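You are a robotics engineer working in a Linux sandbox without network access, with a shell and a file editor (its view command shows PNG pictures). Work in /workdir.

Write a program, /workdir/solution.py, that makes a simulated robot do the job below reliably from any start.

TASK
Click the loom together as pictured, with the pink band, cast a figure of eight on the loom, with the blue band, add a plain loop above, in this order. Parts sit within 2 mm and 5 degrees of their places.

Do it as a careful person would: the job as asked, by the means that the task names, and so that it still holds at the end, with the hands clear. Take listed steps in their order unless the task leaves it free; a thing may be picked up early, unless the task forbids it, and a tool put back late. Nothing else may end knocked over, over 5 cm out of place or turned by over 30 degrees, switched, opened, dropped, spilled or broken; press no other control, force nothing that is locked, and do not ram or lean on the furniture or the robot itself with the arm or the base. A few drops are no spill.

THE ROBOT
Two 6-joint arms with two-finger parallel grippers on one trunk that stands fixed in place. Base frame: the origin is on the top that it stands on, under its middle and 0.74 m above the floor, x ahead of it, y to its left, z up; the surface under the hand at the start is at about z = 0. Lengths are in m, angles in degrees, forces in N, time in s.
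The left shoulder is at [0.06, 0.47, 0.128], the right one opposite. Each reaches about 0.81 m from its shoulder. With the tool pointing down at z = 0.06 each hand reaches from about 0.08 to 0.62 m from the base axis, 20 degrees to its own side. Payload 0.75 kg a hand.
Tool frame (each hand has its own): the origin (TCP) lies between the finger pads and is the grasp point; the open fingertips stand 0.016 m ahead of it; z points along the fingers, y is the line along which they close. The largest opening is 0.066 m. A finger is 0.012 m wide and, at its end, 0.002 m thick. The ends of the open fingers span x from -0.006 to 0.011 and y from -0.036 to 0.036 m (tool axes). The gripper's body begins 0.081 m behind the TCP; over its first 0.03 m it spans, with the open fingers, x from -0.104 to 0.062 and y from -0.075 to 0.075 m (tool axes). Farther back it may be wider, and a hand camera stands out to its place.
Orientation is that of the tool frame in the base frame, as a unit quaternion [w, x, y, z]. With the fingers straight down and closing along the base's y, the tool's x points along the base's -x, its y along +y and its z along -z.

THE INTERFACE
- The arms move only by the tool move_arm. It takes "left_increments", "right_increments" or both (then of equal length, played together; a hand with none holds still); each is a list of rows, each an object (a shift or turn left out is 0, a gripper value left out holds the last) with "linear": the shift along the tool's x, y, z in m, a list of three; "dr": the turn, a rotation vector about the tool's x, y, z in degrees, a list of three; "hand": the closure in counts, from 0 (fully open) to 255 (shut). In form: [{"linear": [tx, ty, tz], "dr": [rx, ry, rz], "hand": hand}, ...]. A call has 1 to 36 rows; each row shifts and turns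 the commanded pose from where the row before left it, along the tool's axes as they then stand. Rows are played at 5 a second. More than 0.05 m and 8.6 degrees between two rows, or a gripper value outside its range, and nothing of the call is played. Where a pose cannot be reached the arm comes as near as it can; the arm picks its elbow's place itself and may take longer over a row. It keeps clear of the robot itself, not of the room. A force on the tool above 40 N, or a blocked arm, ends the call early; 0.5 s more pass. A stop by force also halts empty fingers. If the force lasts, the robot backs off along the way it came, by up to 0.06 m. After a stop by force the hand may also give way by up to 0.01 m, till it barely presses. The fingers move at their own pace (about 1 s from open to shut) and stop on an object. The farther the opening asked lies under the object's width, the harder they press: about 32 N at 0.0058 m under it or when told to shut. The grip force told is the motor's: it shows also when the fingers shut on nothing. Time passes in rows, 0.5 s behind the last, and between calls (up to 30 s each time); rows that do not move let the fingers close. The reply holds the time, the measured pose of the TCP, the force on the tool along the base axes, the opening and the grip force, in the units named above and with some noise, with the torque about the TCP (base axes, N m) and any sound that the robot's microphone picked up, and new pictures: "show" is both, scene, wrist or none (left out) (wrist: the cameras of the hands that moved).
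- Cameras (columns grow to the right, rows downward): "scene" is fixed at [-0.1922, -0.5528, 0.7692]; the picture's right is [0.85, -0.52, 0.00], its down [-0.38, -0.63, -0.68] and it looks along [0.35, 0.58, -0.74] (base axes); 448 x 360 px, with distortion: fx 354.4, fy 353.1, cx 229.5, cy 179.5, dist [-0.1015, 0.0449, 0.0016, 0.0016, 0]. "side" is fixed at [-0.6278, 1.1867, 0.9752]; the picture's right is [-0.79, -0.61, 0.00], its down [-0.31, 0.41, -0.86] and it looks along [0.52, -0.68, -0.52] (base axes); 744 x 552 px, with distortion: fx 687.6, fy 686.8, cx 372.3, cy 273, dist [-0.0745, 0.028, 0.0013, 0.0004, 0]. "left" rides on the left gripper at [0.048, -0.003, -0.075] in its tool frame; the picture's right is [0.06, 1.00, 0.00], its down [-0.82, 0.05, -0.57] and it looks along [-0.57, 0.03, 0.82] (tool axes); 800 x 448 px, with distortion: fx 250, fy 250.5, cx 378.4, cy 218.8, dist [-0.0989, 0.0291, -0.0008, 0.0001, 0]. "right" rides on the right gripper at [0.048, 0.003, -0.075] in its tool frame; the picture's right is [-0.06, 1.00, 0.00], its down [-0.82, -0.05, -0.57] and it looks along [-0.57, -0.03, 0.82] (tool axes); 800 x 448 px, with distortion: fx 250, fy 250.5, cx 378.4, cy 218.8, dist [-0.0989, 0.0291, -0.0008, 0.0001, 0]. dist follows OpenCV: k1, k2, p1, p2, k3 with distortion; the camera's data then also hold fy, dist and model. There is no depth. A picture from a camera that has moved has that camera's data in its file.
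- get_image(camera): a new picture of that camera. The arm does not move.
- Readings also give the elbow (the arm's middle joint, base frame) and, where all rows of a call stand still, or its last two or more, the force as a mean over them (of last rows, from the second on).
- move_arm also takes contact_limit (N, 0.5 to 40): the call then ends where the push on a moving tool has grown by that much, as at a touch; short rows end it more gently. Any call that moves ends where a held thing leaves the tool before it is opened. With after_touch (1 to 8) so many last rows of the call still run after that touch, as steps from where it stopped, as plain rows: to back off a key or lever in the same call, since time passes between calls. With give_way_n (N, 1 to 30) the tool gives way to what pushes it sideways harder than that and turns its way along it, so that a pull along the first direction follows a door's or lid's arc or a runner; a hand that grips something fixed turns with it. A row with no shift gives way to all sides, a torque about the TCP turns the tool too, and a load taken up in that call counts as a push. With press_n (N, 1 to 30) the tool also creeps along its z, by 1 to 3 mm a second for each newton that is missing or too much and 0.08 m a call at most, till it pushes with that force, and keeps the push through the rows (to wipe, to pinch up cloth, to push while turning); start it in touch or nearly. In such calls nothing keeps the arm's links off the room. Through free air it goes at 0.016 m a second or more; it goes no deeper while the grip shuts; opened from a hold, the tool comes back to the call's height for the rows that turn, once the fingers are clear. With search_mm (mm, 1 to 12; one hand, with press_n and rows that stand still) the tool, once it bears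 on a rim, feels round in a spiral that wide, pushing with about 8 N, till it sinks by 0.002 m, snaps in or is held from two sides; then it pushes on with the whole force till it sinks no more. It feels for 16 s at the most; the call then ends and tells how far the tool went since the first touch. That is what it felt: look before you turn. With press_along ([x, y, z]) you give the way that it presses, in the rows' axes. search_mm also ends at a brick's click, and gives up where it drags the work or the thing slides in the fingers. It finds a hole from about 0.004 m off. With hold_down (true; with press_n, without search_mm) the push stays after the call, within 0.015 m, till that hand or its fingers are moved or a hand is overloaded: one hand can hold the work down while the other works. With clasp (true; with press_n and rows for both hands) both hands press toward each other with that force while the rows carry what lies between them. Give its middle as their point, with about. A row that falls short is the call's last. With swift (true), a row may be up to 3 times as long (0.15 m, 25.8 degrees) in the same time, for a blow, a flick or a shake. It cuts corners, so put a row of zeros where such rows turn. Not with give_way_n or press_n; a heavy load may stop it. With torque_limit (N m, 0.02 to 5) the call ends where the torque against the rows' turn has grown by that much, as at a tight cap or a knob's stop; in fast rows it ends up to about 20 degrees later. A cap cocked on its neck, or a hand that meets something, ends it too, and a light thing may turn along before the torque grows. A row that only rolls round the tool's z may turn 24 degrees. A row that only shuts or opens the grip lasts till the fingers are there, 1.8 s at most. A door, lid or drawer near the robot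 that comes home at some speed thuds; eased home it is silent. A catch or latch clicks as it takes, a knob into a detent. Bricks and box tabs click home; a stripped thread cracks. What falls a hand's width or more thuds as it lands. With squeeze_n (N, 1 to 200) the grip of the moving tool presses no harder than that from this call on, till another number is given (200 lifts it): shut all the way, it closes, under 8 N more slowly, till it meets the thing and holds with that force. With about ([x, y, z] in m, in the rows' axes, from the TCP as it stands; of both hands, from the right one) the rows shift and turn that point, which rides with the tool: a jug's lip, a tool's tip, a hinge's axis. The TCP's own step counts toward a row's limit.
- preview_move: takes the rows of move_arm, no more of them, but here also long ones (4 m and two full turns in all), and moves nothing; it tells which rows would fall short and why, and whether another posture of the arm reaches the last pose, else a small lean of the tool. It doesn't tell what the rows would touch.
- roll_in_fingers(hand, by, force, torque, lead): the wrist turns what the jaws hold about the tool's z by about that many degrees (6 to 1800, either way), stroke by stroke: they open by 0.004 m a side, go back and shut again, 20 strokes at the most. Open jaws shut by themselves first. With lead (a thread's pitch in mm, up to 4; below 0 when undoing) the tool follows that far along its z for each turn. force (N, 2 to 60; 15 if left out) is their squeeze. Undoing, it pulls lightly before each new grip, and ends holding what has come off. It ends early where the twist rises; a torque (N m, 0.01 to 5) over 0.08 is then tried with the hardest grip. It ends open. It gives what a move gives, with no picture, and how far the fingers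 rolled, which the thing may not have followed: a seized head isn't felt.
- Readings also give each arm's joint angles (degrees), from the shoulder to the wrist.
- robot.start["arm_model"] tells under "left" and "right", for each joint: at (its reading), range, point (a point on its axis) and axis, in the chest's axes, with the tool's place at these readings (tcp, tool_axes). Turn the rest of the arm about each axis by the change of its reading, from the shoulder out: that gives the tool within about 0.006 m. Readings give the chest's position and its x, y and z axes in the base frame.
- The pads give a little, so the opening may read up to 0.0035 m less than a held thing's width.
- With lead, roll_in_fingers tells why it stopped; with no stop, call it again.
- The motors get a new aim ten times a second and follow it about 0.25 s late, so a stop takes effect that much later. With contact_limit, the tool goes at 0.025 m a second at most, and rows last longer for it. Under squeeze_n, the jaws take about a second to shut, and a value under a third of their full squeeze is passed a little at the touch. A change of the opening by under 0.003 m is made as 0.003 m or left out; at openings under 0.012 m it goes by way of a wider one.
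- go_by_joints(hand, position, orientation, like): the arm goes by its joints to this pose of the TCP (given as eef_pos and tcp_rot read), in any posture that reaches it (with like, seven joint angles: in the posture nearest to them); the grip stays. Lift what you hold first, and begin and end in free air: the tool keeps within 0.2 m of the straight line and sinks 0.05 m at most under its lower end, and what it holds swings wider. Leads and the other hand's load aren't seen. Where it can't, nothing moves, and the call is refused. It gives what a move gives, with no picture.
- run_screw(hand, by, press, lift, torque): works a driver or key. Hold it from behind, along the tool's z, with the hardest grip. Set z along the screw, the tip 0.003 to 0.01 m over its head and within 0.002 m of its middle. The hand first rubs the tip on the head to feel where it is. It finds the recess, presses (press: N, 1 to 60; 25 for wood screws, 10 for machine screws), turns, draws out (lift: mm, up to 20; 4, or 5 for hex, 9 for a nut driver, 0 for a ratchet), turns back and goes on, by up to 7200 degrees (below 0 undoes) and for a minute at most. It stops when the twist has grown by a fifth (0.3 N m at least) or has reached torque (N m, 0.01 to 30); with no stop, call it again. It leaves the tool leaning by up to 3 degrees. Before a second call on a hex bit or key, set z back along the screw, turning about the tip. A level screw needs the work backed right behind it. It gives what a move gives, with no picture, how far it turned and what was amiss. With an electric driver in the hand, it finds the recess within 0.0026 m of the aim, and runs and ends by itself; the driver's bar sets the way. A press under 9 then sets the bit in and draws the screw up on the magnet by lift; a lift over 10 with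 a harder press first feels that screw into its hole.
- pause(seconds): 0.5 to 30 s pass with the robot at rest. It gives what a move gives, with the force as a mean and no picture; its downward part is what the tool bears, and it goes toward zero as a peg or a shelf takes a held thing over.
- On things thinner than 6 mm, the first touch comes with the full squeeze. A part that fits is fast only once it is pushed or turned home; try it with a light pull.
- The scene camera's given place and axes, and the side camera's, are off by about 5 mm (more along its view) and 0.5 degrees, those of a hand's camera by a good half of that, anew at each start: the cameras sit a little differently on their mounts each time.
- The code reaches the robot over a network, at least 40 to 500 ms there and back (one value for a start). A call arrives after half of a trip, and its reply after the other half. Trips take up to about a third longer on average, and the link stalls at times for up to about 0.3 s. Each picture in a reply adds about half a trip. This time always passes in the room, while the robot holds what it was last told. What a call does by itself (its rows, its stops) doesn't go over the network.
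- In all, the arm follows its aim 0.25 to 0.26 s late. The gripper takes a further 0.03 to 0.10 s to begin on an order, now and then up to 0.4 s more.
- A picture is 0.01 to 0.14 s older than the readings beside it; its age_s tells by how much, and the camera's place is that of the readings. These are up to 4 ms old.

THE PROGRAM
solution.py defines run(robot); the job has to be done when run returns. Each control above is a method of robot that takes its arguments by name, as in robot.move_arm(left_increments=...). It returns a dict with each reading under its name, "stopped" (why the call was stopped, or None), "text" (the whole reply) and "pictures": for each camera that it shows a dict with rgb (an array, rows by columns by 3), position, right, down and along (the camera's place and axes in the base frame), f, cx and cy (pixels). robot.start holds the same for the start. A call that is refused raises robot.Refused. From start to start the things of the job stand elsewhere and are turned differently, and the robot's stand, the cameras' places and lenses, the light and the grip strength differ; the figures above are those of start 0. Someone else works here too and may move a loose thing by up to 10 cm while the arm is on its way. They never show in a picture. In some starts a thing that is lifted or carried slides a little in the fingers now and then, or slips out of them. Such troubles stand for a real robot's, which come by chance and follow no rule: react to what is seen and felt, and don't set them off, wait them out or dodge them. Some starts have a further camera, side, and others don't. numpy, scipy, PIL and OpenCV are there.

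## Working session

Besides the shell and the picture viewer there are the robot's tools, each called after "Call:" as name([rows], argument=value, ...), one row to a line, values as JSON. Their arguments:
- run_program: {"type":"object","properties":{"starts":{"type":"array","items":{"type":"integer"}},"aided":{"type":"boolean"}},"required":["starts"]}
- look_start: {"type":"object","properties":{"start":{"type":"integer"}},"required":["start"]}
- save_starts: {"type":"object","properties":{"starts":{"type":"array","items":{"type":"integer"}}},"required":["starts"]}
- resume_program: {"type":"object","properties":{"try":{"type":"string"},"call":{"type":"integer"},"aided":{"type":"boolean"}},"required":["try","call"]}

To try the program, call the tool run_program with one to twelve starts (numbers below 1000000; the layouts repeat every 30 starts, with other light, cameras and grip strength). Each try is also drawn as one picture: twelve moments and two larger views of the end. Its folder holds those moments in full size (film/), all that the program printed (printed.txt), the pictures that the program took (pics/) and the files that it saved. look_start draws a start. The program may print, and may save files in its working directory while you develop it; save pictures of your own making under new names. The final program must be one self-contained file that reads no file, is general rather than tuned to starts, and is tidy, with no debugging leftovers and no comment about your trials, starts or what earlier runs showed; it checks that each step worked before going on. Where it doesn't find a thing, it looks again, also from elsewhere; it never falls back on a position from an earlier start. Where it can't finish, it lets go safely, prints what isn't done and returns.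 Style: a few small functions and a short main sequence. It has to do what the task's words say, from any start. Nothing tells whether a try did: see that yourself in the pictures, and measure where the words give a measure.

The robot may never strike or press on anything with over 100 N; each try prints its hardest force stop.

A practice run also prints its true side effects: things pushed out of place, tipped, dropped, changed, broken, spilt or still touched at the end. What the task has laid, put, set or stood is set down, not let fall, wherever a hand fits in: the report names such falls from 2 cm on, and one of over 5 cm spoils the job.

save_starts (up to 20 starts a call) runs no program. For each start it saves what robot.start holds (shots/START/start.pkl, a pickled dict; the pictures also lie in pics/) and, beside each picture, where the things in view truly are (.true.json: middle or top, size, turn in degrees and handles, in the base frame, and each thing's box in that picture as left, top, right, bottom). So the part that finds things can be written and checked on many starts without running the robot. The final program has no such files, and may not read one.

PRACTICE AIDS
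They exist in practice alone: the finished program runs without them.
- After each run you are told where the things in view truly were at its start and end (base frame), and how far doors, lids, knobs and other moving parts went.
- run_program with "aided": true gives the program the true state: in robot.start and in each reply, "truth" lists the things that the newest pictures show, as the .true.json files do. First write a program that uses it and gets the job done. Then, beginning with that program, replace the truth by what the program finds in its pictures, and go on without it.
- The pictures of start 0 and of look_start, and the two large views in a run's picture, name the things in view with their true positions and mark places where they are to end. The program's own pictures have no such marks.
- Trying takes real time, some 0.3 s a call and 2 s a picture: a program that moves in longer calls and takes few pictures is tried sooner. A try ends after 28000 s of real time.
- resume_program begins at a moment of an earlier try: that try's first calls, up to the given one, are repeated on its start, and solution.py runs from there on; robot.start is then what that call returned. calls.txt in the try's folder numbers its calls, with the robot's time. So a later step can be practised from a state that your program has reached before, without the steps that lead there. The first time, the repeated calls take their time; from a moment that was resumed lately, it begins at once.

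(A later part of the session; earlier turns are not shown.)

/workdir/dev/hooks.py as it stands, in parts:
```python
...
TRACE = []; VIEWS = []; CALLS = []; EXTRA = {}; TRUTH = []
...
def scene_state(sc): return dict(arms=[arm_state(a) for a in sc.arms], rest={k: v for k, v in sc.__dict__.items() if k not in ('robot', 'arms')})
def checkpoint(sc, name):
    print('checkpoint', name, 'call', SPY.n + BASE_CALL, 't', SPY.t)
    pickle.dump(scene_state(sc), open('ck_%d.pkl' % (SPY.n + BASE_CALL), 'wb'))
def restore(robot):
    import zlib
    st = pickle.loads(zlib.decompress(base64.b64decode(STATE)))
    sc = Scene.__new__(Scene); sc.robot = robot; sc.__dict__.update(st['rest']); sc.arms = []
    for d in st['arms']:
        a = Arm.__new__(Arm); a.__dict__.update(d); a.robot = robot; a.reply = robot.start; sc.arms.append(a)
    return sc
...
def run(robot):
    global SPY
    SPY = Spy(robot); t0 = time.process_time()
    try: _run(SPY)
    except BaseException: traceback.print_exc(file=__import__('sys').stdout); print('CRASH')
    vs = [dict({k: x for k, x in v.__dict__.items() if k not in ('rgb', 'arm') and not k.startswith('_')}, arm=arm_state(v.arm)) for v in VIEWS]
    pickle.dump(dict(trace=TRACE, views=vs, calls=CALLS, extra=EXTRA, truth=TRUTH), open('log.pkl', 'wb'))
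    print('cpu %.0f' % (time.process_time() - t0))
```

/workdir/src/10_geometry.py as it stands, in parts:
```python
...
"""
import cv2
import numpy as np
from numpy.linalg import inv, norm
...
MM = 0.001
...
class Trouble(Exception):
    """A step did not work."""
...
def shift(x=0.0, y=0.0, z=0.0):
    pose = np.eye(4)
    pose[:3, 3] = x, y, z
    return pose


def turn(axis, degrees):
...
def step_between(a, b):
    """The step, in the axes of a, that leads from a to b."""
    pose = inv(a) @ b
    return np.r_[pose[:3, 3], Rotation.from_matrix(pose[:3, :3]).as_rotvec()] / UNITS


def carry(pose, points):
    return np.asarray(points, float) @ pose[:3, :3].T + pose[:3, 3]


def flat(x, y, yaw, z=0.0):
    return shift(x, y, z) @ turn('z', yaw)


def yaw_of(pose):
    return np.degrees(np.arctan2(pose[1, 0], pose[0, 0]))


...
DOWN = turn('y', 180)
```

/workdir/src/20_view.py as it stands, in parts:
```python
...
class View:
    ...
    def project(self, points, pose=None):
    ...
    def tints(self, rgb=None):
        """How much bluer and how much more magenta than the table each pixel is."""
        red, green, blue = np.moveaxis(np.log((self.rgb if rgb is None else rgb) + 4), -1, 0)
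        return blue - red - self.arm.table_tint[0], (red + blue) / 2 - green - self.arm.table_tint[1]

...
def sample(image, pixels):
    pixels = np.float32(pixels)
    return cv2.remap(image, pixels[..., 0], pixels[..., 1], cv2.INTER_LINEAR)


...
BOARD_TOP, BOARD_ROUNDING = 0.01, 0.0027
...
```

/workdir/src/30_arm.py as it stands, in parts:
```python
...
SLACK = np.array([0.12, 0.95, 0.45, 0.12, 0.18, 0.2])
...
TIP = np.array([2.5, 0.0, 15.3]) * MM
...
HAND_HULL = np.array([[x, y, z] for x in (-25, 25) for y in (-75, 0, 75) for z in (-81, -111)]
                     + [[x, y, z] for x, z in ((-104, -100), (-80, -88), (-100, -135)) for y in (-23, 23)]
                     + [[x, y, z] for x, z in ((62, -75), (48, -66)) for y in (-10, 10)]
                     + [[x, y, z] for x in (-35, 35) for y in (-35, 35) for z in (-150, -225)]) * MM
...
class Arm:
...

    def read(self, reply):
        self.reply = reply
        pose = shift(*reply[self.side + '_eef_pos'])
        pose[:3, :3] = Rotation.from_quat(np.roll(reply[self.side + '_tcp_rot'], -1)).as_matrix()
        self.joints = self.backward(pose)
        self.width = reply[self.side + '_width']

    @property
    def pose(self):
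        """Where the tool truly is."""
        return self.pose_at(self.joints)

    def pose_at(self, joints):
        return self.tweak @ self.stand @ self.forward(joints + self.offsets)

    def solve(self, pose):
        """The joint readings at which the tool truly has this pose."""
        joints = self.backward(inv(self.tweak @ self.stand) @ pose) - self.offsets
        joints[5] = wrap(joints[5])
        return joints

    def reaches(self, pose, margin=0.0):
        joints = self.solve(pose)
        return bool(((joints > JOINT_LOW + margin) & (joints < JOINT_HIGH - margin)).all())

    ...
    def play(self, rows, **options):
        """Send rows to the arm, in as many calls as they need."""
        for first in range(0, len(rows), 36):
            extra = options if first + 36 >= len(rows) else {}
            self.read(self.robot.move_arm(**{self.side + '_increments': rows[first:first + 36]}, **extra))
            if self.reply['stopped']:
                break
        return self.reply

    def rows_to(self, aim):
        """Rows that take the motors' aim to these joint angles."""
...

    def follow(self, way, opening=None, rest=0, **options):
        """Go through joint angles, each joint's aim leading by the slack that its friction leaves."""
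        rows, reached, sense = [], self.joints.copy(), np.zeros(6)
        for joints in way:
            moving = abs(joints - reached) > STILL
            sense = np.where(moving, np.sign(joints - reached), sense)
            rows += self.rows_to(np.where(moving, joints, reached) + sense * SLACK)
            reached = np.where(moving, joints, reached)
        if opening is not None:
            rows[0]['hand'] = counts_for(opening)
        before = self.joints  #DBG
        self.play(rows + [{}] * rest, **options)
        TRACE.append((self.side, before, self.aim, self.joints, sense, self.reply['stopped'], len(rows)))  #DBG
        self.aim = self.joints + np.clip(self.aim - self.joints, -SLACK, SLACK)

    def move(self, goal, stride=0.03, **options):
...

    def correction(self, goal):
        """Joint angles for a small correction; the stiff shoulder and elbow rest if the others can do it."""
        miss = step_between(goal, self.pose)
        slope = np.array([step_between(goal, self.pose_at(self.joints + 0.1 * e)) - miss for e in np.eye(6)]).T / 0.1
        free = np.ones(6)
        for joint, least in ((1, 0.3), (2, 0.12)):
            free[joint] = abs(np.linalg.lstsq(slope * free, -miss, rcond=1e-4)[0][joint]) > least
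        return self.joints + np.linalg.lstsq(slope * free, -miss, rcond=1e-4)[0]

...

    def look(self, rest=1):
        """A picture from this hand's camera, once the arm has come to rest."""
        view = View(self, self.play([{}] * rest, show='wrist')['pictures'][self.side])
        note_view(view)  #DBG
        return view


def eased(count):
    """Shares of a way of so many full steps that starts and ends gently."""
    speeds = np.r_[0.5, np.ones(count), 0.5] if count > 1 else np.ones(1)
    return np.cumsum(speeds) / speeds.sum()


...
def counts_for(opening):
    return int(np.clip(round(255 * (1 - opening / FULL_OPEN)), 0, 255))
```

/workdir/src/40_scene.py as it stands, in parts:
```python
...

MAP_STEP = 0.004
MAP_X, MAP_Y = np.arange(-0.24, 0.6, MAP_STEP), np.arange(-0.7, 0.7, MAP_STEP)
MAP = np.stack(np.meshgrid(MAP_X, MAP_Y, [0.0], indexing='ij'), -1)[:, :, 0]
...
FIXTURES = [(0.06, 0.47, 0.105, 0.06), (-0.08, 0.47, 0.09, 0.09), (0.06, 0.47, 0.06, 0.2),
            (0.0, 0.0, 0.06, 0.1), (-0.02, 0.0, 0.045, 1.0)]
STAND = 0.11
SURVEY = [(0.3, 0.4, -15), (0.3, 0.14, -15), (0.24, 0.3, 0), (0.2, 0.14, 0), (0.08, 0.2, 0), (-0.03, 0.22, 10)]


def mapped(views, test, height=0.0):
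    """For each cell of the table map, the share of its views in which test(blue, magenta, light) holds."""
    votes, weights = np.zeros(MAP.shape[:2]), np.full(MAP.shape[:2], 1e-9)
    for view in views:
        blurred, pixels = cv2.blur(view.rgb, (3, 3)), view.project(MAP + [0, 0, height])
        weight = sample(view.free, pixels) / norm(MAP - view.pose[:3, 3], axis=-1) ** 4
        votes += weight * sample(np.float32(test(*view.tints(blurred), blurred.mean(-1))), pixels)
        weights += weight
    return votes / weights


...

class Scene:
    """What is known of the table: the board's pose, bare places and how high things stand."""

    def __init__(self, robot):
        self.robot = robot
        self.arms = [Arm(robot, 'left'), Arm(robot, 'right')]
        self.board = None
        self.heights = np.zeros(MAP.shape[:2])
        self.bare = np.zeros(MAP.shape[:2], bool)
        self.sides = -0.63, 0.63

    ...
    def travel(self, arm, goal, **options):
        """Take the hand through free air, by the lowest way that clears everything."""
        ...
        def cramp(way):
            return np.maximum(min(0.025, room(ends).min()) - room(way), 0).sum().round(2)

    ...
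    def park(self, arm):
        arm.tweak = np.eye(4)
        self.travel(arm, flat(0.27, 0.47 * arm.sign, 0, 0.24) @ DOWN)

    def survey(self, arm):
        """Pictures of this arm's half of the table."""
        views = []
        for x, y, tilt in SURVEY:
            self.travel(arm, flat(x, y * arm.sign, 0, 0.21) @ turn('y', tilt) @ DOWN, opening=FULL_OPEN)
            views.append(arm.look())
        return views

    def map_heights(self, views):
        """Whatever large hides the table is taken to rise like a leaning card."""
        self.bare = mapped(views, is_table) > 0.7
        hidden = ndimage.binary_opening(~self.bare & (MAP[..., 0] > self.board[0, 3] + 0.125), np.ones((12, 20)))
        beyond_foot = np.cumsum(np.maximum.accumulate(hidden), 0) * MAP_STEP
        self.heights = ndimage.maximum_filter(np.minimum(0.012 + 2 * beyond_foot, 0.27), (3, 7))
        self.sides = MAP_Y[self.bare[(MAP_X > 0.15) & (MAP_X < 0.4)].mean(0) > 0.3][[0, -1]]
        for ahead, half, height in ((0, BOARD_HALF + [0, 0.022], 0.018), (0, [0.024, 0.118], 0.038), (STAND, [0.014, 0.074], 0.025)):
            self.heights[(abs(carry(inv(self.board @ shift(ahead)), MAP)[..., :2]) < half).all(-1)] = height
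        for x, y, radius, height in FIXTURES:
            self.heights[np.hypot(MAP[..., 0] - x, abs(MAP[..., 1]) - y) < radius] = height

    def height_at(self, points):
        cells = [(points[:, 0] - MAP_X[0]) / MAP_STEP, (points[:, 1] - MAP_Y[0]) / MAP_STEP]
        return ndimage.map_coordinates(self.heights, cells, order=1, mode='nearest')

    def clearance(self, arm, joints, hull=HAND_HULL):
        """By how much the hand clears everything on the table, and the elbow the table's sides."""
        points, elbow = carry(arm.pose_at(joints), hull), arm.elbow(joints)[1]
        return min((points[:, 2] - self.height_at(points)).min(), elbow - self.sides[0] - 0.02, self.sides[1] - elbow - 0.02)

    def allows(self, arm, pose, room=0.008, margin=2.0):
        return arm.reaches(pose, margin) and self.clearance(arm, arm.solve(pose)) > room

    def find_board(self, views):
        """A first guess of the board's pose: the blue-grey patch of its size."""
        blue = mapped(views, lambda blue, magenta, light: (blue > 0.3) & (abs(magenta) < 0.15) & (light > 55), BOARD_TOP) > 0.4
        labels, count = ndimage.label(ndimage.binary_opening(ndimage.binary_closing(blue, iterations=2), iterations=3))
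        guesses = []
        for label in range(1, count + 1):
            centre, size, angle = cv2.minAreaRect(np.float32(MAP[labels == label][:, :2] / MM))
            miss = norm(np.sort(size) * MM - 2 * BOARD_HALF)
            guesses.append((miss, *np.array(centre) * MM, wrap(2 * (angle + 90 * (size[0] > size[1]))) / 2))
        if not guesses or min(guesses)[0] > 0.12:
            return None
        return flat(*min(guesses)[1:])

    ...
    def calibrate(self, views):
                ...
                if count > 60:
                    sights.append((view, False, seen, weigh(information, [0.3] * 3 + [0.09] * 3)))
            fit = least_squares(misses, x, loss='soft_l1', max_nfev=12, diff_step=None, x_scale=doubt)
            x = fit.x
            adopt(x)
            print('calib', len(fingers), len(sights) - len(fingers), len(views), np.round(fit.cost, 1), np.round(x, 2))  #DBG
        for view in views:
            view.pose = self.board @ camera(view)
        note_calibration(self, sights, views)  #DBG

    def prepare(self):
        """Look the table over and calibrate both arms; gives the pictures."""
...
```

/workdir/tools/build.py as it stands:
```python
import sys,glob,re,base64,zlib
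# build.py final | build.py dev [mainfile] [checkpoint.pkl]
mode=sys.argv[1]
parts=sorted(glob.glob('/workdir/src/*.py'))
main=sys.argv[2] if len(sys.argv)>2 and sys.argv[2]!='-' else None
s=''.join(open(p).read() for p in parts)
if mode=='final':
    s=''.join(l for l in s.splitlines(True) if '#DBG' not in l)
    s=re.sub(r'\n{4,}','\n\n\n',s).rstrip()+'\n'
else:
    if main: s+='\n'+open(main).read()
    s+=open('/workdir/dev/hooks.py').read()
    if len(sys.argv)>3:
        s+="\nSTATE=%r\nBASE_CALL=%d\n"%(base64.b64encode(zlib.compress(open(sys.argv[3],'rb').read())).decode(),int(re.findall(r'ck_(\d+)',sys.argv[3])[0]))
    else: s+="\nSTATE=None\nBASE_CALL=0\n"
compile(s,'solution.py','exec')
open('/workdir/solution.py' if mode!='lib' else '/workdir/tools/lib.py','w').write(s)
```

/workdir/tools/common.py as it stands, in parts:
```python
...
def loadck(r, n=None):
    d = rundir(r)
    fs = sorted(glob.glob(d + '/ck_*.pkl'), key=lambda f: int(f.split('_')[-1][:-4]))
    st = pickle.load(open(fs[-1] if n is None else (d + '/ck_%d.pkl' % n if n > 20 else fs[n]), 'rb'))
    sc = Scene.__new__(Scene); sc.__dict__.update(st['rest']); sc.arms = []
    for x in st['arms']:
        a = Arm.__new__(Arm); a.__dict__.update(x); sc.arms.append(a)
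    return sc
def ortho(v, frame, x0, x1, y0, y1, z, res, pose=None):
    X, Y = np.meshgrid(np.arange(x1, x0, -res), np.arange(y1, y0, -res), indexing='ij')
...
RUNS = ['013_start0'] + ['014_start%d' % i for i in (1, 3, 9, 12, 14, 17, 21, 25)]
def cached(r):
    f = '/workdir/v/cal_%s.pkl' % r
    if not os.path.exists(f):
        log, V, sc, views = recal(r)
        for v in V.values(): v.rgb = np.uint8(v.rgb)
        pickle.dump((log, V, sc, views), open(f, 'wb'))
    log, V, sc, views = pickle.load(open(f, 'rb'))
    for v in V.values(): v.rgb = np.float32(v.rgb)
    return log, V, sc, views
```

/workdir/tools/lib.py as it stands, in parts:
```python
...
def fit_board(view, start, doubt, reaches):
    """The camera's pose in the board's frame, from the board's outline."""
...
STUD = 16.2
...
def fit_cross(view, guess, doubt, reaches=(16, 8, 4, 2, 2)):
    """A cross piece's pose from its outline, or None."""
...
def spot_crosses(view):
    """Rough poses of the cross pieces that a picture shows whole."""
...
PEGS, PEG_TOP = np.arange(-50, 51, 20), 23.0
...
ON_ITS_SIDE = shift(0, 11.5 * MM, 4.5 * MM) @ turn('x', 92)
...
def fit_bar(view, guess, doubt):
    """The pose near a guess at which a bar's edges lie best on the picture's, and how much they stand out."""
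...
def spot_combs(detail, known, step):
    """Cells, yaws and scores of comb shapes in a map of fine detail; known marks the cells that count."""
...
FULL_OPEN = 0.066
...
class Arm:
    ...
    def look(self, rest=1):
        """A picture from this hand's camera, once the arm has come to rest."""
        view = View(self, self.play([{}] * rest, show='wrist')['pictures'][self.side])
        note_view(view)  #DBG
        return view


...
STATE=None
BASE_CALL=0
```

```bash
cd /workdir; python3 - <<'E'
p='src/30_arm.py'; s=open(p).read()
s=s.replace('''STILL = ''','''STIFFNESS = np.array([4, 6, 6, 1.5, 2.7, 1])
STILL = ''')
s=s.replace('''        self.width = reply[self.side + '_width']
''','''        self.width = reply[self.side + '_width']
        self.force = np.array(reply.get(self.side + '_mean force', reply[self.side + '_wrist_force']))
''')
s=s.replace('''            if self.reply['stopped']:
                break
        return self.reply
''','''            if self.reply['stopped']:
                self.aim = self.joints.copy()
                raise Trouble('the %s arm was stopped' % self.side)
        return self.reply
''')
s=s.replace("def follow(self, way, opening=None, rest=0, **options):","def follow(self, way, opening=None, rest=0, touching=False):")
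s=s.replace("self.play(rows + [{}] * rest, **options)","self.play(rows + [{}] * rest)")
s=s.replace('''        self.aim = self.joints + np.clip(self.aim - self.joints, -SLACK, SLACK)
''','''        if not touching:
            self.aim = self.joints + np.clip(self.aim - self.joints, -SLACK, SLACK)
''')
a=s.index('    def correction'); b=s.index('    def look')
s=s[:a]+'''    def slope(self):
        """How the tool steps (base axes; mm and degrees) for a degree of each joint."""
        steps = [step_between(self.pose, self.pose_at(self.joints + 0.1 * joint)) / 0.1 for joint in np.eye(6)]
        return np.kron(np.eye(2), self.pose[:3, :3]) @ np.transpose(steps)

    def correction(self, goal, least):
        """The joint steps to a goal near by; shoulder and elbow rest if theirs is under least."""
        miss = np.kron(np.eye(2), self.pose[:3, :3]) @ step_between(self.pose, goal)
        slope = self.slope()
        for joint in (1, 2):
            slope[:, joint] *= abs(np.linalg.lstsq(slope, miss, rcond=1e-4)[0][joint]) > least[joint - 1]
        return np.linalg.lstsq(slope, miss, rcond=1e-4)[0]

    def settle(self, goal, across=0.6, upright=1.0, tries=8):
        """Correct until the tool is within so many mm of the goal, level and in height."""
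        for _ in range(tries):
            miss = (self.pose - goal)[:3, 3] / MM
            TRACE.append(('settle', _, miss, step_between(goal, self.pose)[3:]))  #DBG
            if norm(miss[:2]) < across and abs(miss[2]) < upright and norm(step_between(goal, self.pose)[3:]) < 1.2:
                return True
            self.follow([self.joints + self.correction(goal, (0.3, 0.12))], rest=1)
        return False

    def swung_to(self, height):
        """The joint angles with which the shoulder alone brings the tool to this height."""
        joints = self.joints.copy()
        for _ in range(2):
            joints[1] += (height - self.pose_at(joints)[2, 3]) / MM / self.slope()[2, 1]
        return joints

    def line_up(self, goal, across=0.3, tries=10):
        """Correct, just over the goal, until a swing of the shoulder alone would end on it."""
        for _ in range(tries):
            landing = self.swung_to(goal[2, 3])
            miss = step_between(goal, self.pose_at(landing))
            TRACE.append(('line', _, miss, (self.pose - goal)[2, 3] / MM))  #DBG
            if norm(miss[:3]) < across and abs(miss[5]) < 0.3 and norm(miss[3:]) < 1.2:
                break
            steps = self.correction(self.pose @ inv(self.pose_at(landing)) @ goal, (0, 0.2))
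            steps[1] *= (self.pose - goal)[2, 3] / MM - steps[1] * self.slope()[2, 1] < 2.5
            self.follow([self.joints + steps], rest=1)

    def lower(self, height):
        """Come down by the shoulder alone, which keeps the tool on its line, to a height or a light touch."""
        for _ in range(4):
            self.follow([self.swung_to(height)], rest=2, touching=True)
            if self.pose[2, 3] < height + 0.7 * MM or self.force[2] > 5:
                break

    def push(self, force):
        """Bring the force on the tool toward one that is straight up and this strong; tells whether something snapped."""
        torques = np.degrees(self.slope()[:3].T * MM) @ ([0, 0, force] - self.force)
        text = self.play(self.rows_to(self.aim - torques / STIFFNESS) + [{}] * 3)['text']
        return 'snap' in text or 'click' in text

    def relax(self):
        self.play(self.rows_to(self.joints.copy()) + [{}])

    def grip(self, opening, squeeze=200):
        self.play([{'hand': counts_for(opening)}] + [{}] * 2, squeeze_n=squeeze)

'''+s[b:]
s=s.replace('''def eased''','''def finger_points(opening):
    """Points on the outside of both fingers, from their ends up."""
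    return np.array([[x, side * (opening / MM / 2 + inner + 0.4 * up * inner), TIP[2] / MM - up]
                     for up in (0, 5, 10, 17, 25, 35, 50) for x in (-1.5 - 0.36 * up, 2.5, 6.5 + 0.21 * up)
                     for side in (-1, 1) for inner in (0, 1)]) * MM


def eased''')
open(p,'w').write(s)

p='src/40_scene.py'; s=open(p).read()
s=s.replace("MAP_STEP = 0.004","MAP_STEP = 0.002")
a=s.index('def mapped'); b=s.index('class Scene')
s=s[:a]+'''def mapped(views, measure, height=0.0, cells=MAP):
    """For each cell of the table map, the mean of measure(view) over the views that show it, the nearest first."""
    total, weights = np.zeros(cells.shape[:2]), np.full(cells.shape[:2], 1e-9)
    for view in views:
        pixels = view.project(cells + [0, 0, height])
        weight = sample(view.free, pixels) / norm(cells - view.pose[:3, 3], axis=-1) ** 4
        total += weight * sample(np.float32(measure(view)), pixels)
        weights += weight
    return total / weights


def shows_table(view):
    colours = cv2.blur(view.rgb, (3, 3))
    blue, magenta = view.tints(colours)
    return (abs(blue) < 0.075) & (abs(magenta) < 0.05) & (colours.mean(-1) > 60)


def shows_board(view):
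    colours = cv2.blur(view.rgb, (3, 3))
    blue, magenta = view.tints(colours)
    return (blue > 0.3) & (abs(magenta) < 0.15) & (colours.mean(-1) > 55)


def raise_box(heights, pose, half, top):
    """Enter a box with these half sizes, round a pose, in a map of heights."""
    corners = carry(pose, [[x * half[0], y * half[1], 0] for x, y in ((-1, -1), (-1, 1), (1, 1), (1, -1))])
    cells = (corners[:, 1::-1] - MAP[0, 0, 1::-1]) / MAP_STEP
    box = cv2.fillConvexPoly(np.zeros(heights.shape, np.uint8), np.int32(cells.round()), 1) > 0
    heights[box] = np.maximum(heights[box], top)


'''+s[b:]
a=s.index('    def map_heights'); b=s.index('    def find_board')
s=s[:a]+'''    def map_heights(self, views):
        """Whatever large hides the table ahead is taken to rise like a leaning card."""
        bare = mapped(views, shows_table) > 0.7
        hidden = ndimage.binary_opening(~bare & (MAP[..., 0] > self.board[0, 3] + 0.125), np.ones((24, 40)))
        beyond_foot = np.cumsum(np.maximum.accumulate(hidden), 0) * MAP_STEP
        self.fixed = ndimage.maximum_filter(np.minimum(2 * beyond_foot + 0.012 * (beyond_foot > 0), 0.27), (5, 13))
        self.table = ndimage.minimum_filter(ndimage.maximum_filter(bare, 21), 21)
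        self.sides = MAP_Y[bare[(MAP_X > 0.15) & (MAP_X < 0.4)].mean(0) > 0.3][[0, -1]]
        for ahead, half, top in FITTINGS:
            raise_box(self.fixed, self.board @ shift(ahead), half, top)
        for x, y, radius, top in FIXTURES:
            self.fixed[np.hypot(MAP[..., 0] - x, abs(MAP[..., 1]) - y) < radius] = top
        self.map_parts()

    def map_parts(self, without=None):
        self.heights = self.fixed.copy()
        for part in self.loose + self.seated:
            if part is not without:
                raise_box(self.heights, *part.box(part.pose))

    def height_at(self, points):
        return sample(np.float32(self.heights), (points[None, :, 1::-1] - MAP[0, 0, 1::-1]) / MAP_STEP)[0]

    def clearance(self, arm, joints, hull=HAND_HULL):
        """By how much the hand clears everything on the table, and the elbow the table's sides."""
        points, elbow = carry(arm.pose_at(joints), hull), arm.elbow(joints)[1]
        return min((points[:, 2] - self.height_at(points)).min(), elbow - self.sides[0] - 0.01, self.sides[1] - elbow - 0.01)

    def allows(self, arm, pose, room=0.012, margin=2.0):
        return arm.reaches(pose, margin) and self.clearance(arm, arm.solve(pose)) > room

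'''+s[b:]
s=s.replace("return sample(np.float32(self.heights), (points[None, :, 1::-1] - MAP[0, 0, 1::-1]) / MAP_STEP)[0]","return on_map(self.heights, points)")
s=s.replace('''def raise_box''','''def on_map(values, points):
    return ndimage.map_coordinates(values, ((points[:, :2] - MAP[0, 0, :2]) / MAP_STEP).T, order=0, mode='nearest')


def raise_box''')
s=s.replace('''        self.heights = np.zeros(MAP.shape[:2])
        self.bare = np.zeros(MAP.shape[:2], bool)
''','''        self.fixed = self.heights = np.zeros(MAP.shape[:2])
        self.table = np.zeros(MAP.shape[:2], bool)
        self.loose, self.seated = [], []
''')
s=s.replace('''STAND = 0.11
''','''STAND = 0.11
# The board and the band stand, as boxes: how far ahead of the board's middle, half sizes, height.
FITTINGS = [(0, (0.043, 0.141), 0.011), (0, (0.012, 0.163), 0.006), (0, (0.025, 0.101), 0.017),
            (STAND, (0.014, 0.052), 0.014), (STAND, (0.013, 0.073), 0.006), (STAND, (0.003, 0.036), 0.025)]
''')
s=s.replace('''        blue = mapped(views, lambda blue, magenta, light: (blue > 0.3) & (abs(magenta) < 0.15) & (light > 55), BOARD_TOP) > 0.4
        labels, count = ndimage.label(ndimage.binary_opening(ndimage.binary_closing(blue, iterations=2), iterations=3))''','''        blue = mapped(views, shows_board, BOARD_TOP) > 0.4
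        labels, count = ndimage.label(ndimage.binary_opening(ndimage.binary_closing(blue, iterations=4), iterations=6))''')
s=s.replace("min(0.025, room(ends).min())","min(0.03, room(ends).min())")
open(p,'w').write(s)

p='src/20_view.py'; s=open(p).read()
s=s.replace("    @property\n    def free","    @cached_property\n    def free"); open(p,'w').write(s)
p='src/10_geometry.py'; s=open(p).read()
s=s.replace("import cv2\n","from collections import namedtuple\nfrom functools import cached_property\n\nimport cv2\n"); open(p,'w').write(s)
p='dev/hooks.py'; s=open(p).read()
s=s.replace("if k not in ('rgb', 'arm') and","if k not in ('rgb', 'arm', 'free', 'last') and")
s=s.replace("pickle.dump(scene_state(sc), open('ck_%d.pkl' % (SPY.n + BASE_CALL), 'wb'))","pickle.dump(pack(scene_state(sc)), open('ck_%d.pkl' % (SPY.n + BASE_CALL), 'wb'))")
s=s.replace("sc.__dict__.update(st['rest']); sc.arms = []","sc.__dict__.update(unpack(st['rest'])); sc.arms = []")
s=s.replace("def checkpoint(","""def pack(st):
    r = st['rest']; r.pop('heights'); r['fixed'] = np.float16(r['fixed'])
    for k in ('loose', 'seated'): r[k] = [(type(p).__name__, p.__dict__) for p in r[k]]
    return st
def unpack(r):
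    r['fixed'] = r['heights'] = np.float64(r['fixed'])
    for k in ('loose', 'seated'):
        L = []
        for n, d in r[k]:
            p = globals()[n].__new__(globals()[n]); p.__dict__.update(d); L.append(p)
        r[k] = L
    return r
def checkpoint(""")
s=s.replace("    return sc\n","    sc.map_parts()\n    return sc\n")
open(p,'w').write(s)
p='tools/common.py'; s=open(p).read()
s=s.replace("sc = Scene.__new__(Scene); sc.__dict__.update(st['rest'])","sc = Scene.__new__(Scene); sc.loose = []; sc.seated = []; sc.__dict__.update(unpack(st['rest']) if 'fixed' in st['rest'] else st['rest'])")
s=s.replace("    for v in V.values(): v.rgb = np.float32(v.rgb)\n","    for v in V.values(): v.rgb = np.float32(v.rgb)\n    sc.loose = []; sc.seated = []\n")
open(p,'w').write(s)
E
cat > src/50_handling.py <<'E'


# ---------------------------------------------------------------- the parts as they are handled

# The tool's pose on a part, the opening to come with, the width to expect and the squeeze.
Grip = namedtuple('Grip', 'pose opening width squeeze')
AT_TIP = DOWN @ shift(*-TIP)


class Cross:
    """A cross piece; its frame is in the middle of its underside, x along it."""

    name = 'cross piece'
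    home_grips = [Grip(flat(0, 0, yaw, 5 * MM) @ AT_TIP, 0.026, 0.013, 200) for yaw in (0, 180)]
    rests = [np.eye(4)]

    def __init__(self, pose):
        self.pose = pose

    def box(self, pose):
        return pose, (0.022, 0.008), pose[2, 3] + 0.009

    def grips(self, pose):
        return self.home_grips

    def fit(self, view, guess, doubt):
        return fit_cross(view, guess, doubt)


class Bar:
    """A peg bar; its frame is in the middle of its underside, x along it and z along the pegs."""

    name = 'peg bar'
    home_grips = [Grip(flat(0, 0, yaw, 2 * MM) @ AT_TIP, 0.022, 0.008, 200) for yaw in (0, 180)]
    # Round the two middle pegs, with the fingers' lower corner on the table as the bar lies.
    peg_grips = [Grip(inv(ON_ITS_SIDE) @ shift(0, -4.5 * MM, 0.5 * MM) @ turn('x', tilt) @ turn('z', yaw)
                      @ shift(0, 0, 0) @ DOWN @ shift(-corner * MM, 0, -TIP[2]), 0.034, 0.025, 15)
                 for tilt, yaw, corner in ((47, 90, 6.5), (42, -90, -1.5), (0, 90, 2.5), (0, -90, 2.5))]
    rests = [np.eye(4), ON_ITS_SIDE]

    def __init__(self, pose):
        self.pose = pose

    def box(self, pose):
        middle = flat(*carry(pose, [0, 0, PEG_TOP / 2 * MM])[:2], yaw_of(pose))
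        return middle, (0.055, 0.005 if upright(pose) else 0.012), pose[2, 3] + (0.023 if upright(pose) else 0.005)

    def grips(self, pose):
        return self.home_grips if upright(pose) else self.peg_grips

    def fit(self, view, guess, doubt):
        pose, contrast = fit_bar(view, guess, doubt)
        view.count = contrast  #DBG
        return pose if contrast > 0.055 else None


def upright(pose):
    return pose[2, 2] > 0.7


def find_parts(scene, views):
    """Enter the loose parts that these pictures show."""
    scene.loose = []
    scene.map_parts()
    for view in views:
        for pose in spot_crosses(view):
            if scene.height_at(pose[None, :3, 3])[0] < 0.012 and all(
                    norm((pose - part.pose)[:2, 3]) > 0.014 for part in scene.loose):
                scene.loose.append(Cross(pose))
    scene.map_parts()
    open_table = scene.table & ~ndimage.binary_dilation(scene.heights > 0)
    bars = []
    for score, cell, yaw in spot_combs(mapped(views, sparkle, 4.5 * MM), open_table, MAP_STEP):
        pose = flat(*MAP[cell][:2], yaw)
        if score > 0.1 and all((abs(step_between(bar, pose)[:2]) > [100, 16]).any() for bar in bars):
            bars.append(pose)
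    scene.loose += [Bar(pose @ ON_ITS_SIDE) for pose in bars[:4]]
    scene.map_parts()


# ---------------------------------------------------------------- planning

def over(tool):
    """The pose from which a part is looked at before it is gripped."""
    return shift(z=0.03) @ tool @ shift(-0.01)


def can_hold(scene, arm, grip, pose, margin=2.0):
    """Whether the hand fits round a part at this pose, and can come and go."""
    tool = pose @ grip.pose
    if not all(scene.allows(arm, place, margin=margin) for place in (tool, over(tool))):
        return False
    fingers = carry(tool, finger_points(grip.opening))
    return bool((scene.height_at(fingers) <= np.maximum(fingers[:, 2], 0)).all())


def holds(scene, part, pose, margin=2.0):
    return [(arm, grip) for grip in part.grips(pose) for arm in scene.arms if can_hold(scene, arm, grip, pose, margin)]


def free_places(scene, part, rest):
    """Poses in which the part could rest on the open table, those near the board and between the arms first."""
    room = ndimage.distance_transform_edt(scene.table & (scene.heights == 0)) * MAP_STEP
    spots = MAP[::8, ::8][room[::8, ::8] > 0.016]
    spots = spots[np.argsort(norm(spots - scene.board[:3, 3] * [1, 0, 0], axis=1))][:400]
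    for x, y, _ in spots:
        for yaw in range(0, 360, 30):
            middle, half, _ = part.box(flat(x, y, yaw) @ rest)
            if on_map(room, carry(middle, np.linspace(-1, 1, 9)[:, None] * [half[0], 0, 0])).min() > half[1] + 0.008:
                yield flat(x, y, yaw) @ rest


def plan(scene, part, seats):
    """How many moves take the part to one of these seats, and the first move's arm, grip and goal."""
    scene.map_parts(without=part)
    ends = [(arm, grip, seat) for seat in seats for grip in part.home_grips for arm in scene.arms
            if scene.allows(arm, seat @ grip.pose) and scene.allows(arm, over(seat @ grip.pose))]
    ends.sort(key=lambda end: -ease(end[0], end[2] @ end[1].pose))

    def moves(pose, goals, margin):
        options = holds(scene, part, pose, margin)
        return ((arm, grip, goal) for goal in goals if options for arm, grip in options if can_hold(scene, arm, grip, goal, 4))

    def finishes(pose, margin):
        return (end for end in ends if upright(pose) and can_hold(scene, *end[:2], pose, margin))

    for move in finishes(part.pose, 2):
        return 1, move
    stands = list(islice((place for place in free_places(scene, part, np.eye(4)) if any(finishes(place, 4))), 300))
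    for move in moves(part.pose, stands, 2):
        return 2, move
    for rest in part.rests:
        for move in moves(part.pose, free_places(scene, part, rest), 2):
            if any(moves(move[2], stands[::3], 4)):
                return 3, move
    raise Trouble('no way was found to bring a %s to its seat' % part.name)


def ease(arm, tool):
    """How comfortable a pose is: the arm not stretched and the wrist not wound up."""
    joints = arm.solve(tool)
    return min(joints[2], 70) - abs(joints[5]) / 30
E
sed -i 's/^from functools import cached_property/from functools import cached_property\nfrom itertools import islice/' src/10_geometry.py
python3 tools/build.py lib; cd tools; cat > t33.py <<'E'
from common import *
import time
for g in Bar.peg_grips:
    T=ON_ITS_SIDE@g.pose; print(T[:3,2],T[:3,0],carry(T,[[-.0015,0,TIP[2]],[.0065,0,TIP[2]]]).ravel()*1e3, carry(T,HAND_HULL)[:,2].min(), carry(g.pose,HAND_HULL)[:,2].min())
for r in RUNS:
    log,V,sc,views=cached(r); t0=time.time(); sc.map_heights(views); find_parts(sc,views[:12]); t1=time.time()
    o=''
    for kind,seats in ((Cross,[(0,y,.0133) for y in (.09,.03,-.03,-.09)]),(Bar,[(x,y,.014) for x in (.0162,-.0162) for y in (.06,-.06)])):
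        for s in seats:
            S=[sc.board@shift(*s)@turn('z',a+(90 if kind is Bar else 0)) for a in (0,180)]
            res=[]
            for p in sc.loose:
                if type(p) is kind:
                    try: res.append((plan(sc,p,S),p))
                    except Trouble: res.append(((9,None),p))
            if not res: o+=' none'; continue
            (n,m),p=min(res,key=lambda x:x[0][0]); o+=' '+''.join(str(x[0][0]) for x in res)+(m[0].side[0] if m else '')
            sc.loose.remove(p); p.pose=S[0]; sc.seated.append(p)
    print(r,'%.0fs %.0fs'%(t1-t0,time.time()-t1),o)
E
python3 t33.py
```

```text
[ 0.    0.73 -0.68] [-0.   -0.68 -0.73] [ 0.    0.96  6.35  0.   -4.5   0.5 ] 0.021494321473779637 0.019523963768810985
[ 0.    0.67 -0.74] [-0.    0.74  0.67] [ 0.   -4.5   0.5  -0.    1.45  5.85] 0.01759871122576061 0.025529750235754916
[ 0.  0. -1.] [-0. -1. -0.] [ 0.  -0.5  0.5 -0.  -8.5  0.5] 0.08179999999999998 -0.0943291838282165
[ 0. -0. -1.] [-0.  1. -0.] [ 0.  -8.5  0.5 -0.  -0.5  0.5] 0.08179999999999998 -0.04648532754075651
013_start0 7s 6s  1111l 111r 11r 1r 2222l 222l 22l 2l
014_start1 6s 3s  1111r 111r 11r 1r 2222r 222l 22l 2l
014_start3 7s 7s  1111r 111r 11r 1r 2232l 232l 32l 3l
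014_start9 6s 15s  2122l 222r 11r 1r 3233l 333l 33l 3l
014_start12 6s 2s  1111l 111r 11r 1r 2222l 222l 22r 2l
014_start14 6s 4s  1111r 111r 11r 1r 2222l 222l 22l 2l
014_start17 6s 9s  9111r 911r 91r 9 2232l 232l 32l 3l
014_start21 6s 14s  2122l 222r 11r 1r 3232l 332l 33l 3l
014_start25 5s 14s  1222l 111r 11r 1r 3233l 333l 33l 3l
```

```bash
cd /workdir; wc -l src/*.py; cat >> src/50_handling.py <<'E'


# ---------------------------------------------------------------- handling

def resting(pose, across, spin):
    """The doubt about a part that rests on the table: it may only shift along it and spin."""
    up = abs(pose[2, :3]).round()
    return np.r_[across * (1 - up), spin * up] + 0.02


def rise(arm, height=0.03):
    goal = shift(z=height) @ arm.pose
    for _ in range(3):
        if arm.pose[2, 3] < goal[2, 3] - 0.005:
            arm.move(goal, stride=0.012)


def pick(scene, arm, part, grip):
    """Find the part again from close by, grip it and lift it; gives its pose in the tool's frame."""
    scene.travel(arm, over(part.pose @ grip.pose), opening=FULL_OPEN)
    pose = part.fit(arm.look(), part.pose, resting(part.pose, 2, 3))
    print('  located', VIEWS[-1].name, VIEWS[-1].count, None if pose is None else step_between(part.pose, pose))  #DBG
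    if pose is None:
        raise Trouble('a %s is not where it was' % part.name)
    part.pose, tool = pose, pose @ grip.pose
    arm.grip(grip.opening)
    arm.move(shift(z=0.012) @ tool)
    arm.settle(shift(z=0.012) @ tool, 1.0, 3.0)
    arm.move(tool, stride=0.004, rest=1)
    arm.settle(tool, 0.9, 0.7)
    arm.grip(0, grip.squeeze)
    print('  gripped', arm.width, step_between(tool, arm.pose), arm.force)  #DBG
    if abs(arm.width - grip.width) > 0.003:
        raise Trouble('a %s was missed' % part.name)
    held = inv(arm.pose) @ pose
    held[1, 3] = inv(grip.pose)[1, 3]
    arm.look()  #DBG
    rise(arm, 0.025)
    return held


def let_go(arm, grip):
    arm.relax()
    arm.grip(grip.opening)
    rise(arm)


def put_down(scene, arm, part, grip, held, goal):
    tool = goal @ inv(held)
    scene.travel(arm, shift(z=0.025) @ tool)
    arm.look()  #DBG
    arm.move(shift(z=0.005) @ tool, stride=0.008, rest=1)
    arm.line_up(tool, 1.5, 3)
    arm.lower(tool[2, 3] - 1.0 * MM)
    print('  put', step_between(tool, arm.pose), arm.force)  #DBG
    arm.look()  #DBG
    part.pose = shift(*(arm.pose @ held - goal)[:2, 3]) @ goal
    let_go(arm, grip)
    arm.look()  #DBG


def sight_board(scene, arm):
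    """A picture, with the arm's calibration touched up so that it shows the board in its place."""
    view = arm.look()
    seen, _, count = fit_board(view, inv(scene.board) @ view.pose, [1.0] * 3 + [0.1] * 3, (8, 4, 3))
    if count > 60:
        arm.tweak = scene.board @ seen @ inv(view.pose) @ arm.tweak
        print('  tweak', count, (scene.board @ seen - view.pose)[:3, 3] / MM)  #DBG
        view.pose = scene.board @ seen
    return view


def click_in(scene, arm, part, grip, held, seat):
    """Line the part up with its seat and push it home."""
    scene.travel(arm, shift(z=0.028) @ seat @ inv(held))
    arm.move(shift(z=part.lead_in + 0.005) @ seat @ inv(held), stride=0.008)
    pose = part.fit(sight_board(scene, arm), arm.pose @ held, [2, 0.7, 1, 1, 2, 1.5])
    print('  in hand', VIEWS[-1].name, VIEWS[-1].count, None if pose is None else step_between(arm.pose @ held, pose))  #DBG
    if pose is None:
        raise Trouble('a %s was lost' % part.name)
    held = inv(arm.pose) @ pose
    tool = shift(z=part.lead_in) @ seat @ inv(held)
    arm.line_up(tool)
    checkpoint(scene, 'lined up')  #DBG
    arm.look()  #DBG
    arm.lower(tool[2, 3])
    print('  landed', step_between(seat, arm.pose @ held), arm.force)  #DBG
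    for force in range(4, 35, 3):
        snapped = arm.push(force)
        print('  push', force, step_between(seat, arm.pose @ held), arm.force)  #DBG
        if snapped:
            break
    let_go(arm, grip)
    pose = part.fit(sight_board(scene, arm), seat, [1, 1, 1, 0.5, 0.5, 1])
    print('  seated', snapped, VIEWS[-1].name, VIEWS[-1].count, None if pose is None else step_between(seat, pose))  #DBG
    if not snapped:
        raise Trouble('a %s did not snap in' % part.name)
    part.pose = seat
    scene.loose.remove(part)
    scene.seated.append(part)


def fill_seat(scene, kind, seat):
    """Bring the handiest part of a kind to a seat and click it in."""
    seats = [seat, seat @ turn('z', 180)]
    for _ in range(6):
        plans = []
        for part in scene.loose:
            if isinstance(part, kind):
                try:
                    plans.append((*plan(scene, part, seats), part))
                except Trouble:
                    pass
        count, (arm, grip, goal), part = min(plans, key=lambda entry: entry[0])
        print(kind.name, count, arm.side, part.pose[:2, 3] / MM, '->', goal[:2, 3] / MM, np.round(yaw_of(goal)), 'tilt', np.round(np.degrees(np.arccos(-(part.pose @ grip.pose)[2, 2]))))  #DBG
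        scene.map_parts(without=part)
        scene.make_way(arm)
        held = pick(scene, arm, part, grip)
        if count == 1:
            return click_in(scene, arm, part, grip, held, goal)
        put_down(scene, arm, part, grip, held, goal)
        checkpoint(scene, 'put down')  #DBG
E
python3 - <<'E'
p='/workdir/src/50_handling.py'; s=open(p).read()
s=s.replace("    rests = [np.eye(4)]\n","    rests = [np.eye(4)]\n    lead_in = 3 * MM\n").replace("    rests = [np.eye(4), ON_ITS_SIDE]\n","    rests = [np.eye(4), ON_ITS_SIDE]\n    lead_in = 5 * MM\n")
s=s.replace('''    for view in views:
        for pose in spot_crosses(view):
            if scene.height_at(pose[None, :3, 3])[0] < 0.012 and all(
                    norm((pose - part.pose)[:2, 3]) > 0.014 for part in scene.loose):
                scene.loose.append(Cross(pose))
''','''    sightings = [(view, pose) for view in views for pose in spot_crosses(view)]
    for view, pose in sorted(sightings, key=lambda sighting: norm((sighting[0].pose - sighting[1])[:3, 3])):
        if scene.height_at(pose[None, :3, 3])[0] < 0.012 and all(
                norm((pose - part.pose)[:2, 3]) > 0.014 for part in scene.loose):
            pose = fit_cross(view, pose, resting(pose, 4, 8), (6, 3, 2))
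            scene.loose += [Cross(pose)] * (pose is not None)
''')
s=s.replace("                      @ shift(0, 0, 0) @ DOWN","                      @ DOWN")
open(p,'w').write(s)
p='/workdir/src/40_scene.py'; s=open(p).read()
s=s.replace('''    def survey''','''    def make_way(self, arm):
        for other in self.arms:
            if other is not arm and other.pose[1, 3] * other.sign < 0.44 or other.pose[2, 3] < 0.2 and other is not arm:
                self.park(other)

    def survey''')
open(p,'w').write(s)
E
cat > dev/m8.py <<'E'

SEAT_Z = 13.3
def run(robot):
    if STATE: sc = restore(robot)
    else:
        sc = Scene(robot); views = sc.prepare(); find_parts(sc, views[:12]); checkpoint(sc, 'prepared')
    print([(p.name[0], p.pose[:2, 3] * 1e3) for p in sc.loose])
    seats = [(Cross, flat(0, y * MM, 0, SEAT_Z * MM)) for y in (90, 30, -30, -90)] + [(Bar, flat(x * MM, y * MM, 90, SEAT_Z * MM)) for x in (STUD, -STUD) for y in (60, -60)]
    for kind, seat in seats[len(sc.seated):]:
        fill_seat(sc, kind, sc.board @ seat); checkpoint(sc, 'seated')
E
sed -i "s/^def checkpoint(sc, name):/def checkpoint(sc, name):/" dev/hooks.py; sed -i "s/    print('checkpoint', name, 'call', SPY.n + BASE_CALL, 't', SPY.t)/    print('  ck', name, SPY.n + BASE_CALL)/" dev/hooks.py
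sed -i "s/            print('calib'.*#DBG/            cost = fit.cost  #DBG/" src/40_scene.py; sed -i "s/        note_calibration(self, sights, views)  #DBG/        note_calibration(self, sights, views); print('calib', len(fingers), len(sights) - len(fingers), round(cost))  #DBG/" src/40_scene.py
python3 tools/build.py dev dev/m8.py
```

```text
   74 src/10_geometry.py
  155 src/20_view.py
  146 src/25_parts.py
  242 src/30_arm.py
  232 src/40_scene.py
  142 src/50_handling.py
  991 total
```

Call:
run_program(starts=[0], aided=true)

```text
start 0: the program ran to its end; ended at 292 s after 153 calls; force stops 0; side effects: none; picture: runs/018_start0/film.png
truly, at the start (base frame, m): cross piece middle [0.259, -0.112, 0.005], turned -147.0 degrees; cross piece middle [0.063, -0.325, 0.005], turned 63.0 degrees; cross piece middle [0.353, -0.039, 0.005], turned -43.0 degrees; cross piece middle [0.254, -0.192, 0.005], turned 102.0 degrees; peg bar middle [0.09, 0.2, 0.004], turned 172.0 degrees; peg bar middle [0.325, 0.124, 0.004], turned -117.0 degrees; peg bar middle [0.196, 0.273, 0.004], turned -77.0 degrees; peg bar middle [0.254, 0.211, 0.004], turned 84.0 degrees; loom board middle [0.185, -0.03, 0.009], turned -90.0 degrees; cast-on chart middle [0.449, -0.25, 0.089], turned -90.0 degrees; leaflet middle [0.505, 0.191, 0.133], turned -93.0 degrees
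truly, at the end (base frame, m): cross piece middle [0.185, 0.06, 0.019], turned 90.0 degrees; cross piece middle [0.063, -0.325, 0.005], turned 63.0 degrees; cross piece middle [0.185, -0.06, 0.019], turned -90.0 degrees; cross piece middle [0.185, 0.0, 0.019], turned -90.0 degrees; peg bar middle [0.09, 0.2, 0.004], turned 172.0 degrees; peg bar middle [0.325, 0.124, 0.004], turned -117.0 degrees; peg bar middle [0.196, 0.273, 0.004], turned -77.0 degrees; peg bar middle [0.254, 0.211, 0.004], turned 84.0 degrees; pink band middle [0.295, -0.004, 0.015]; loom board middle [0.185, -0.03, 0.009], turned -90.0 degrees; blue band middle [0.295, -0.056, 0.015]; cast-on chart middle [0.449, -0.25, 0.089], turned -90.0 degrees; leaflet middle [0.505, 0.191, 0.133], turned -93.0 degrees
0.93]
  push 13 [ 0.22  0.2   0.53 -0.3   0.71 -0.18] [ 0.75  3.35 11.57]
   [call 118 t=241.9] None ['heard: snap']
  push 16 [-0.41  0.01 -0.25 -0.3   0.82 -0.19] [ 0.11  0.28 16.3 ]
  tweak 250 [0.42 0.02 0.2 ]
  seated True r25 222 [-0.1   0.14  0.5  -0.42  0.9  -0.38]
  ck seated 123
cross piece 1 right [350.76 -38.32] -> [183.55 -57.73] -0.0 tilt 0.0
  located r26 219 [ 0.94  0.   -0.    0.    0.   -0.39]
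  gripped 0.0128 [ 0.3  -0.1   0.32 -0.11 -0.39 -0.13] [2.48 3.17 3.01]
  tweak 203 [ 0.08  0.18 -0.07]
  in hand r28 112 [-0.14 -0.05 -1.41 -0.53  0.65 -0.14]
  ck lined up 138
  landed [-0.32 -0.36  2.69 -0.53  0.64 -0.03] [ 0.28 -0.01  1.12]
  push 4 [-0.2  -0.33  1.19 -0.64  0.64 -0.04] [0.62 1.55 2.45]
  push 7 [-0.17  0.01  0.69 -0.53  0.64 -0.05] [0.55 1.36 9.28]
  push 10 [-0.17  0.01  0.69 -0.53  0.64 -0.05] [ 0.06  0.17 10.03]
  push 13 [ 0.06 -0.16  0.77 -0.65  0.53 -0.05] [-0.39 -0.83  9.12]
  push 16 [ 0.01 -0.48  0.55 -0.66  0.41 -0.05] [ 1.02  2.75 16.67]
  push 19 [ 0.02 -0.44  0.54 -0.54  0.4  -0.06] [ 0.26  1.39 18.48]
  push 22 [ 0.02 -0.34  0.64 -0.54  0.4  -0.05] [ 0.18 -1.77 17.58]
   [call 148 t=282.6] None ['heard: snap']
  push 25 [-0.    0.07 -0.33 -0.54  0.52 -0.06] [ 0.51  3.73 22.53]
  tweak 244 [-0.16  0.3   0.26]
  seated True r30 223 [-0.16  0.21  0.41 -0.18  0.99  0.06]
  ck seated 152
cross piece 1 right [  61.37 -321.75] -> [ 183.48 -117.73] -0.0 tilt 0.0
   [call 153 t=292.2] stopped in row 21 (right hand): the arm was blocked (arm near the robot's body); the commanded pose is now the measured one []
Traceback (most recent call last):
  File "solution.py", line 1186, in run
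    try: _run(SPY)
         ~~~~^^^^^
  File "solution.py", line 1132, in run
    fill_seat(sc, kind, sc.board @ seat); checkpoint(sc, 'seated')
    ~~~~~~~~~^^^^^^^^^^^^^^^^^^^^^^^^^^^
  File "solution.py", line 1117, in fill_seat
    held = pick(scene, arm, part, grip)
  File "solution.py", line 1019, in pick
    scene.travel(arm, over(part.pose @ grip.pose), opening=FULL_OPEN)
    ~~~~~~~~~~~~^^^^^^^^^^^^^^^^^^^^^^^^^^^^^^^^^^^^^^^^^^^^^^^^^^^^^
  File "solution.py", line 705, in travel
    arm.follow(min(ways, key=cramp), **options)
    ~~~~~~~~~~^^^^^^^^^^^^^^^^^^^^^^^^^^^^^^^^^
  File "solution.py", line 519, in follow
    self.play(rows + [{}] * rest)
    ~~~~~~~~~^^^^^^^^^^^^^^^^^^^^
  File "solution.py", line 496, in play
    raise Trouble('the %s arm was stopped' % self.side)
<run_path>.Trouble: the right arm was stopped
CRASH
cpu 15
```

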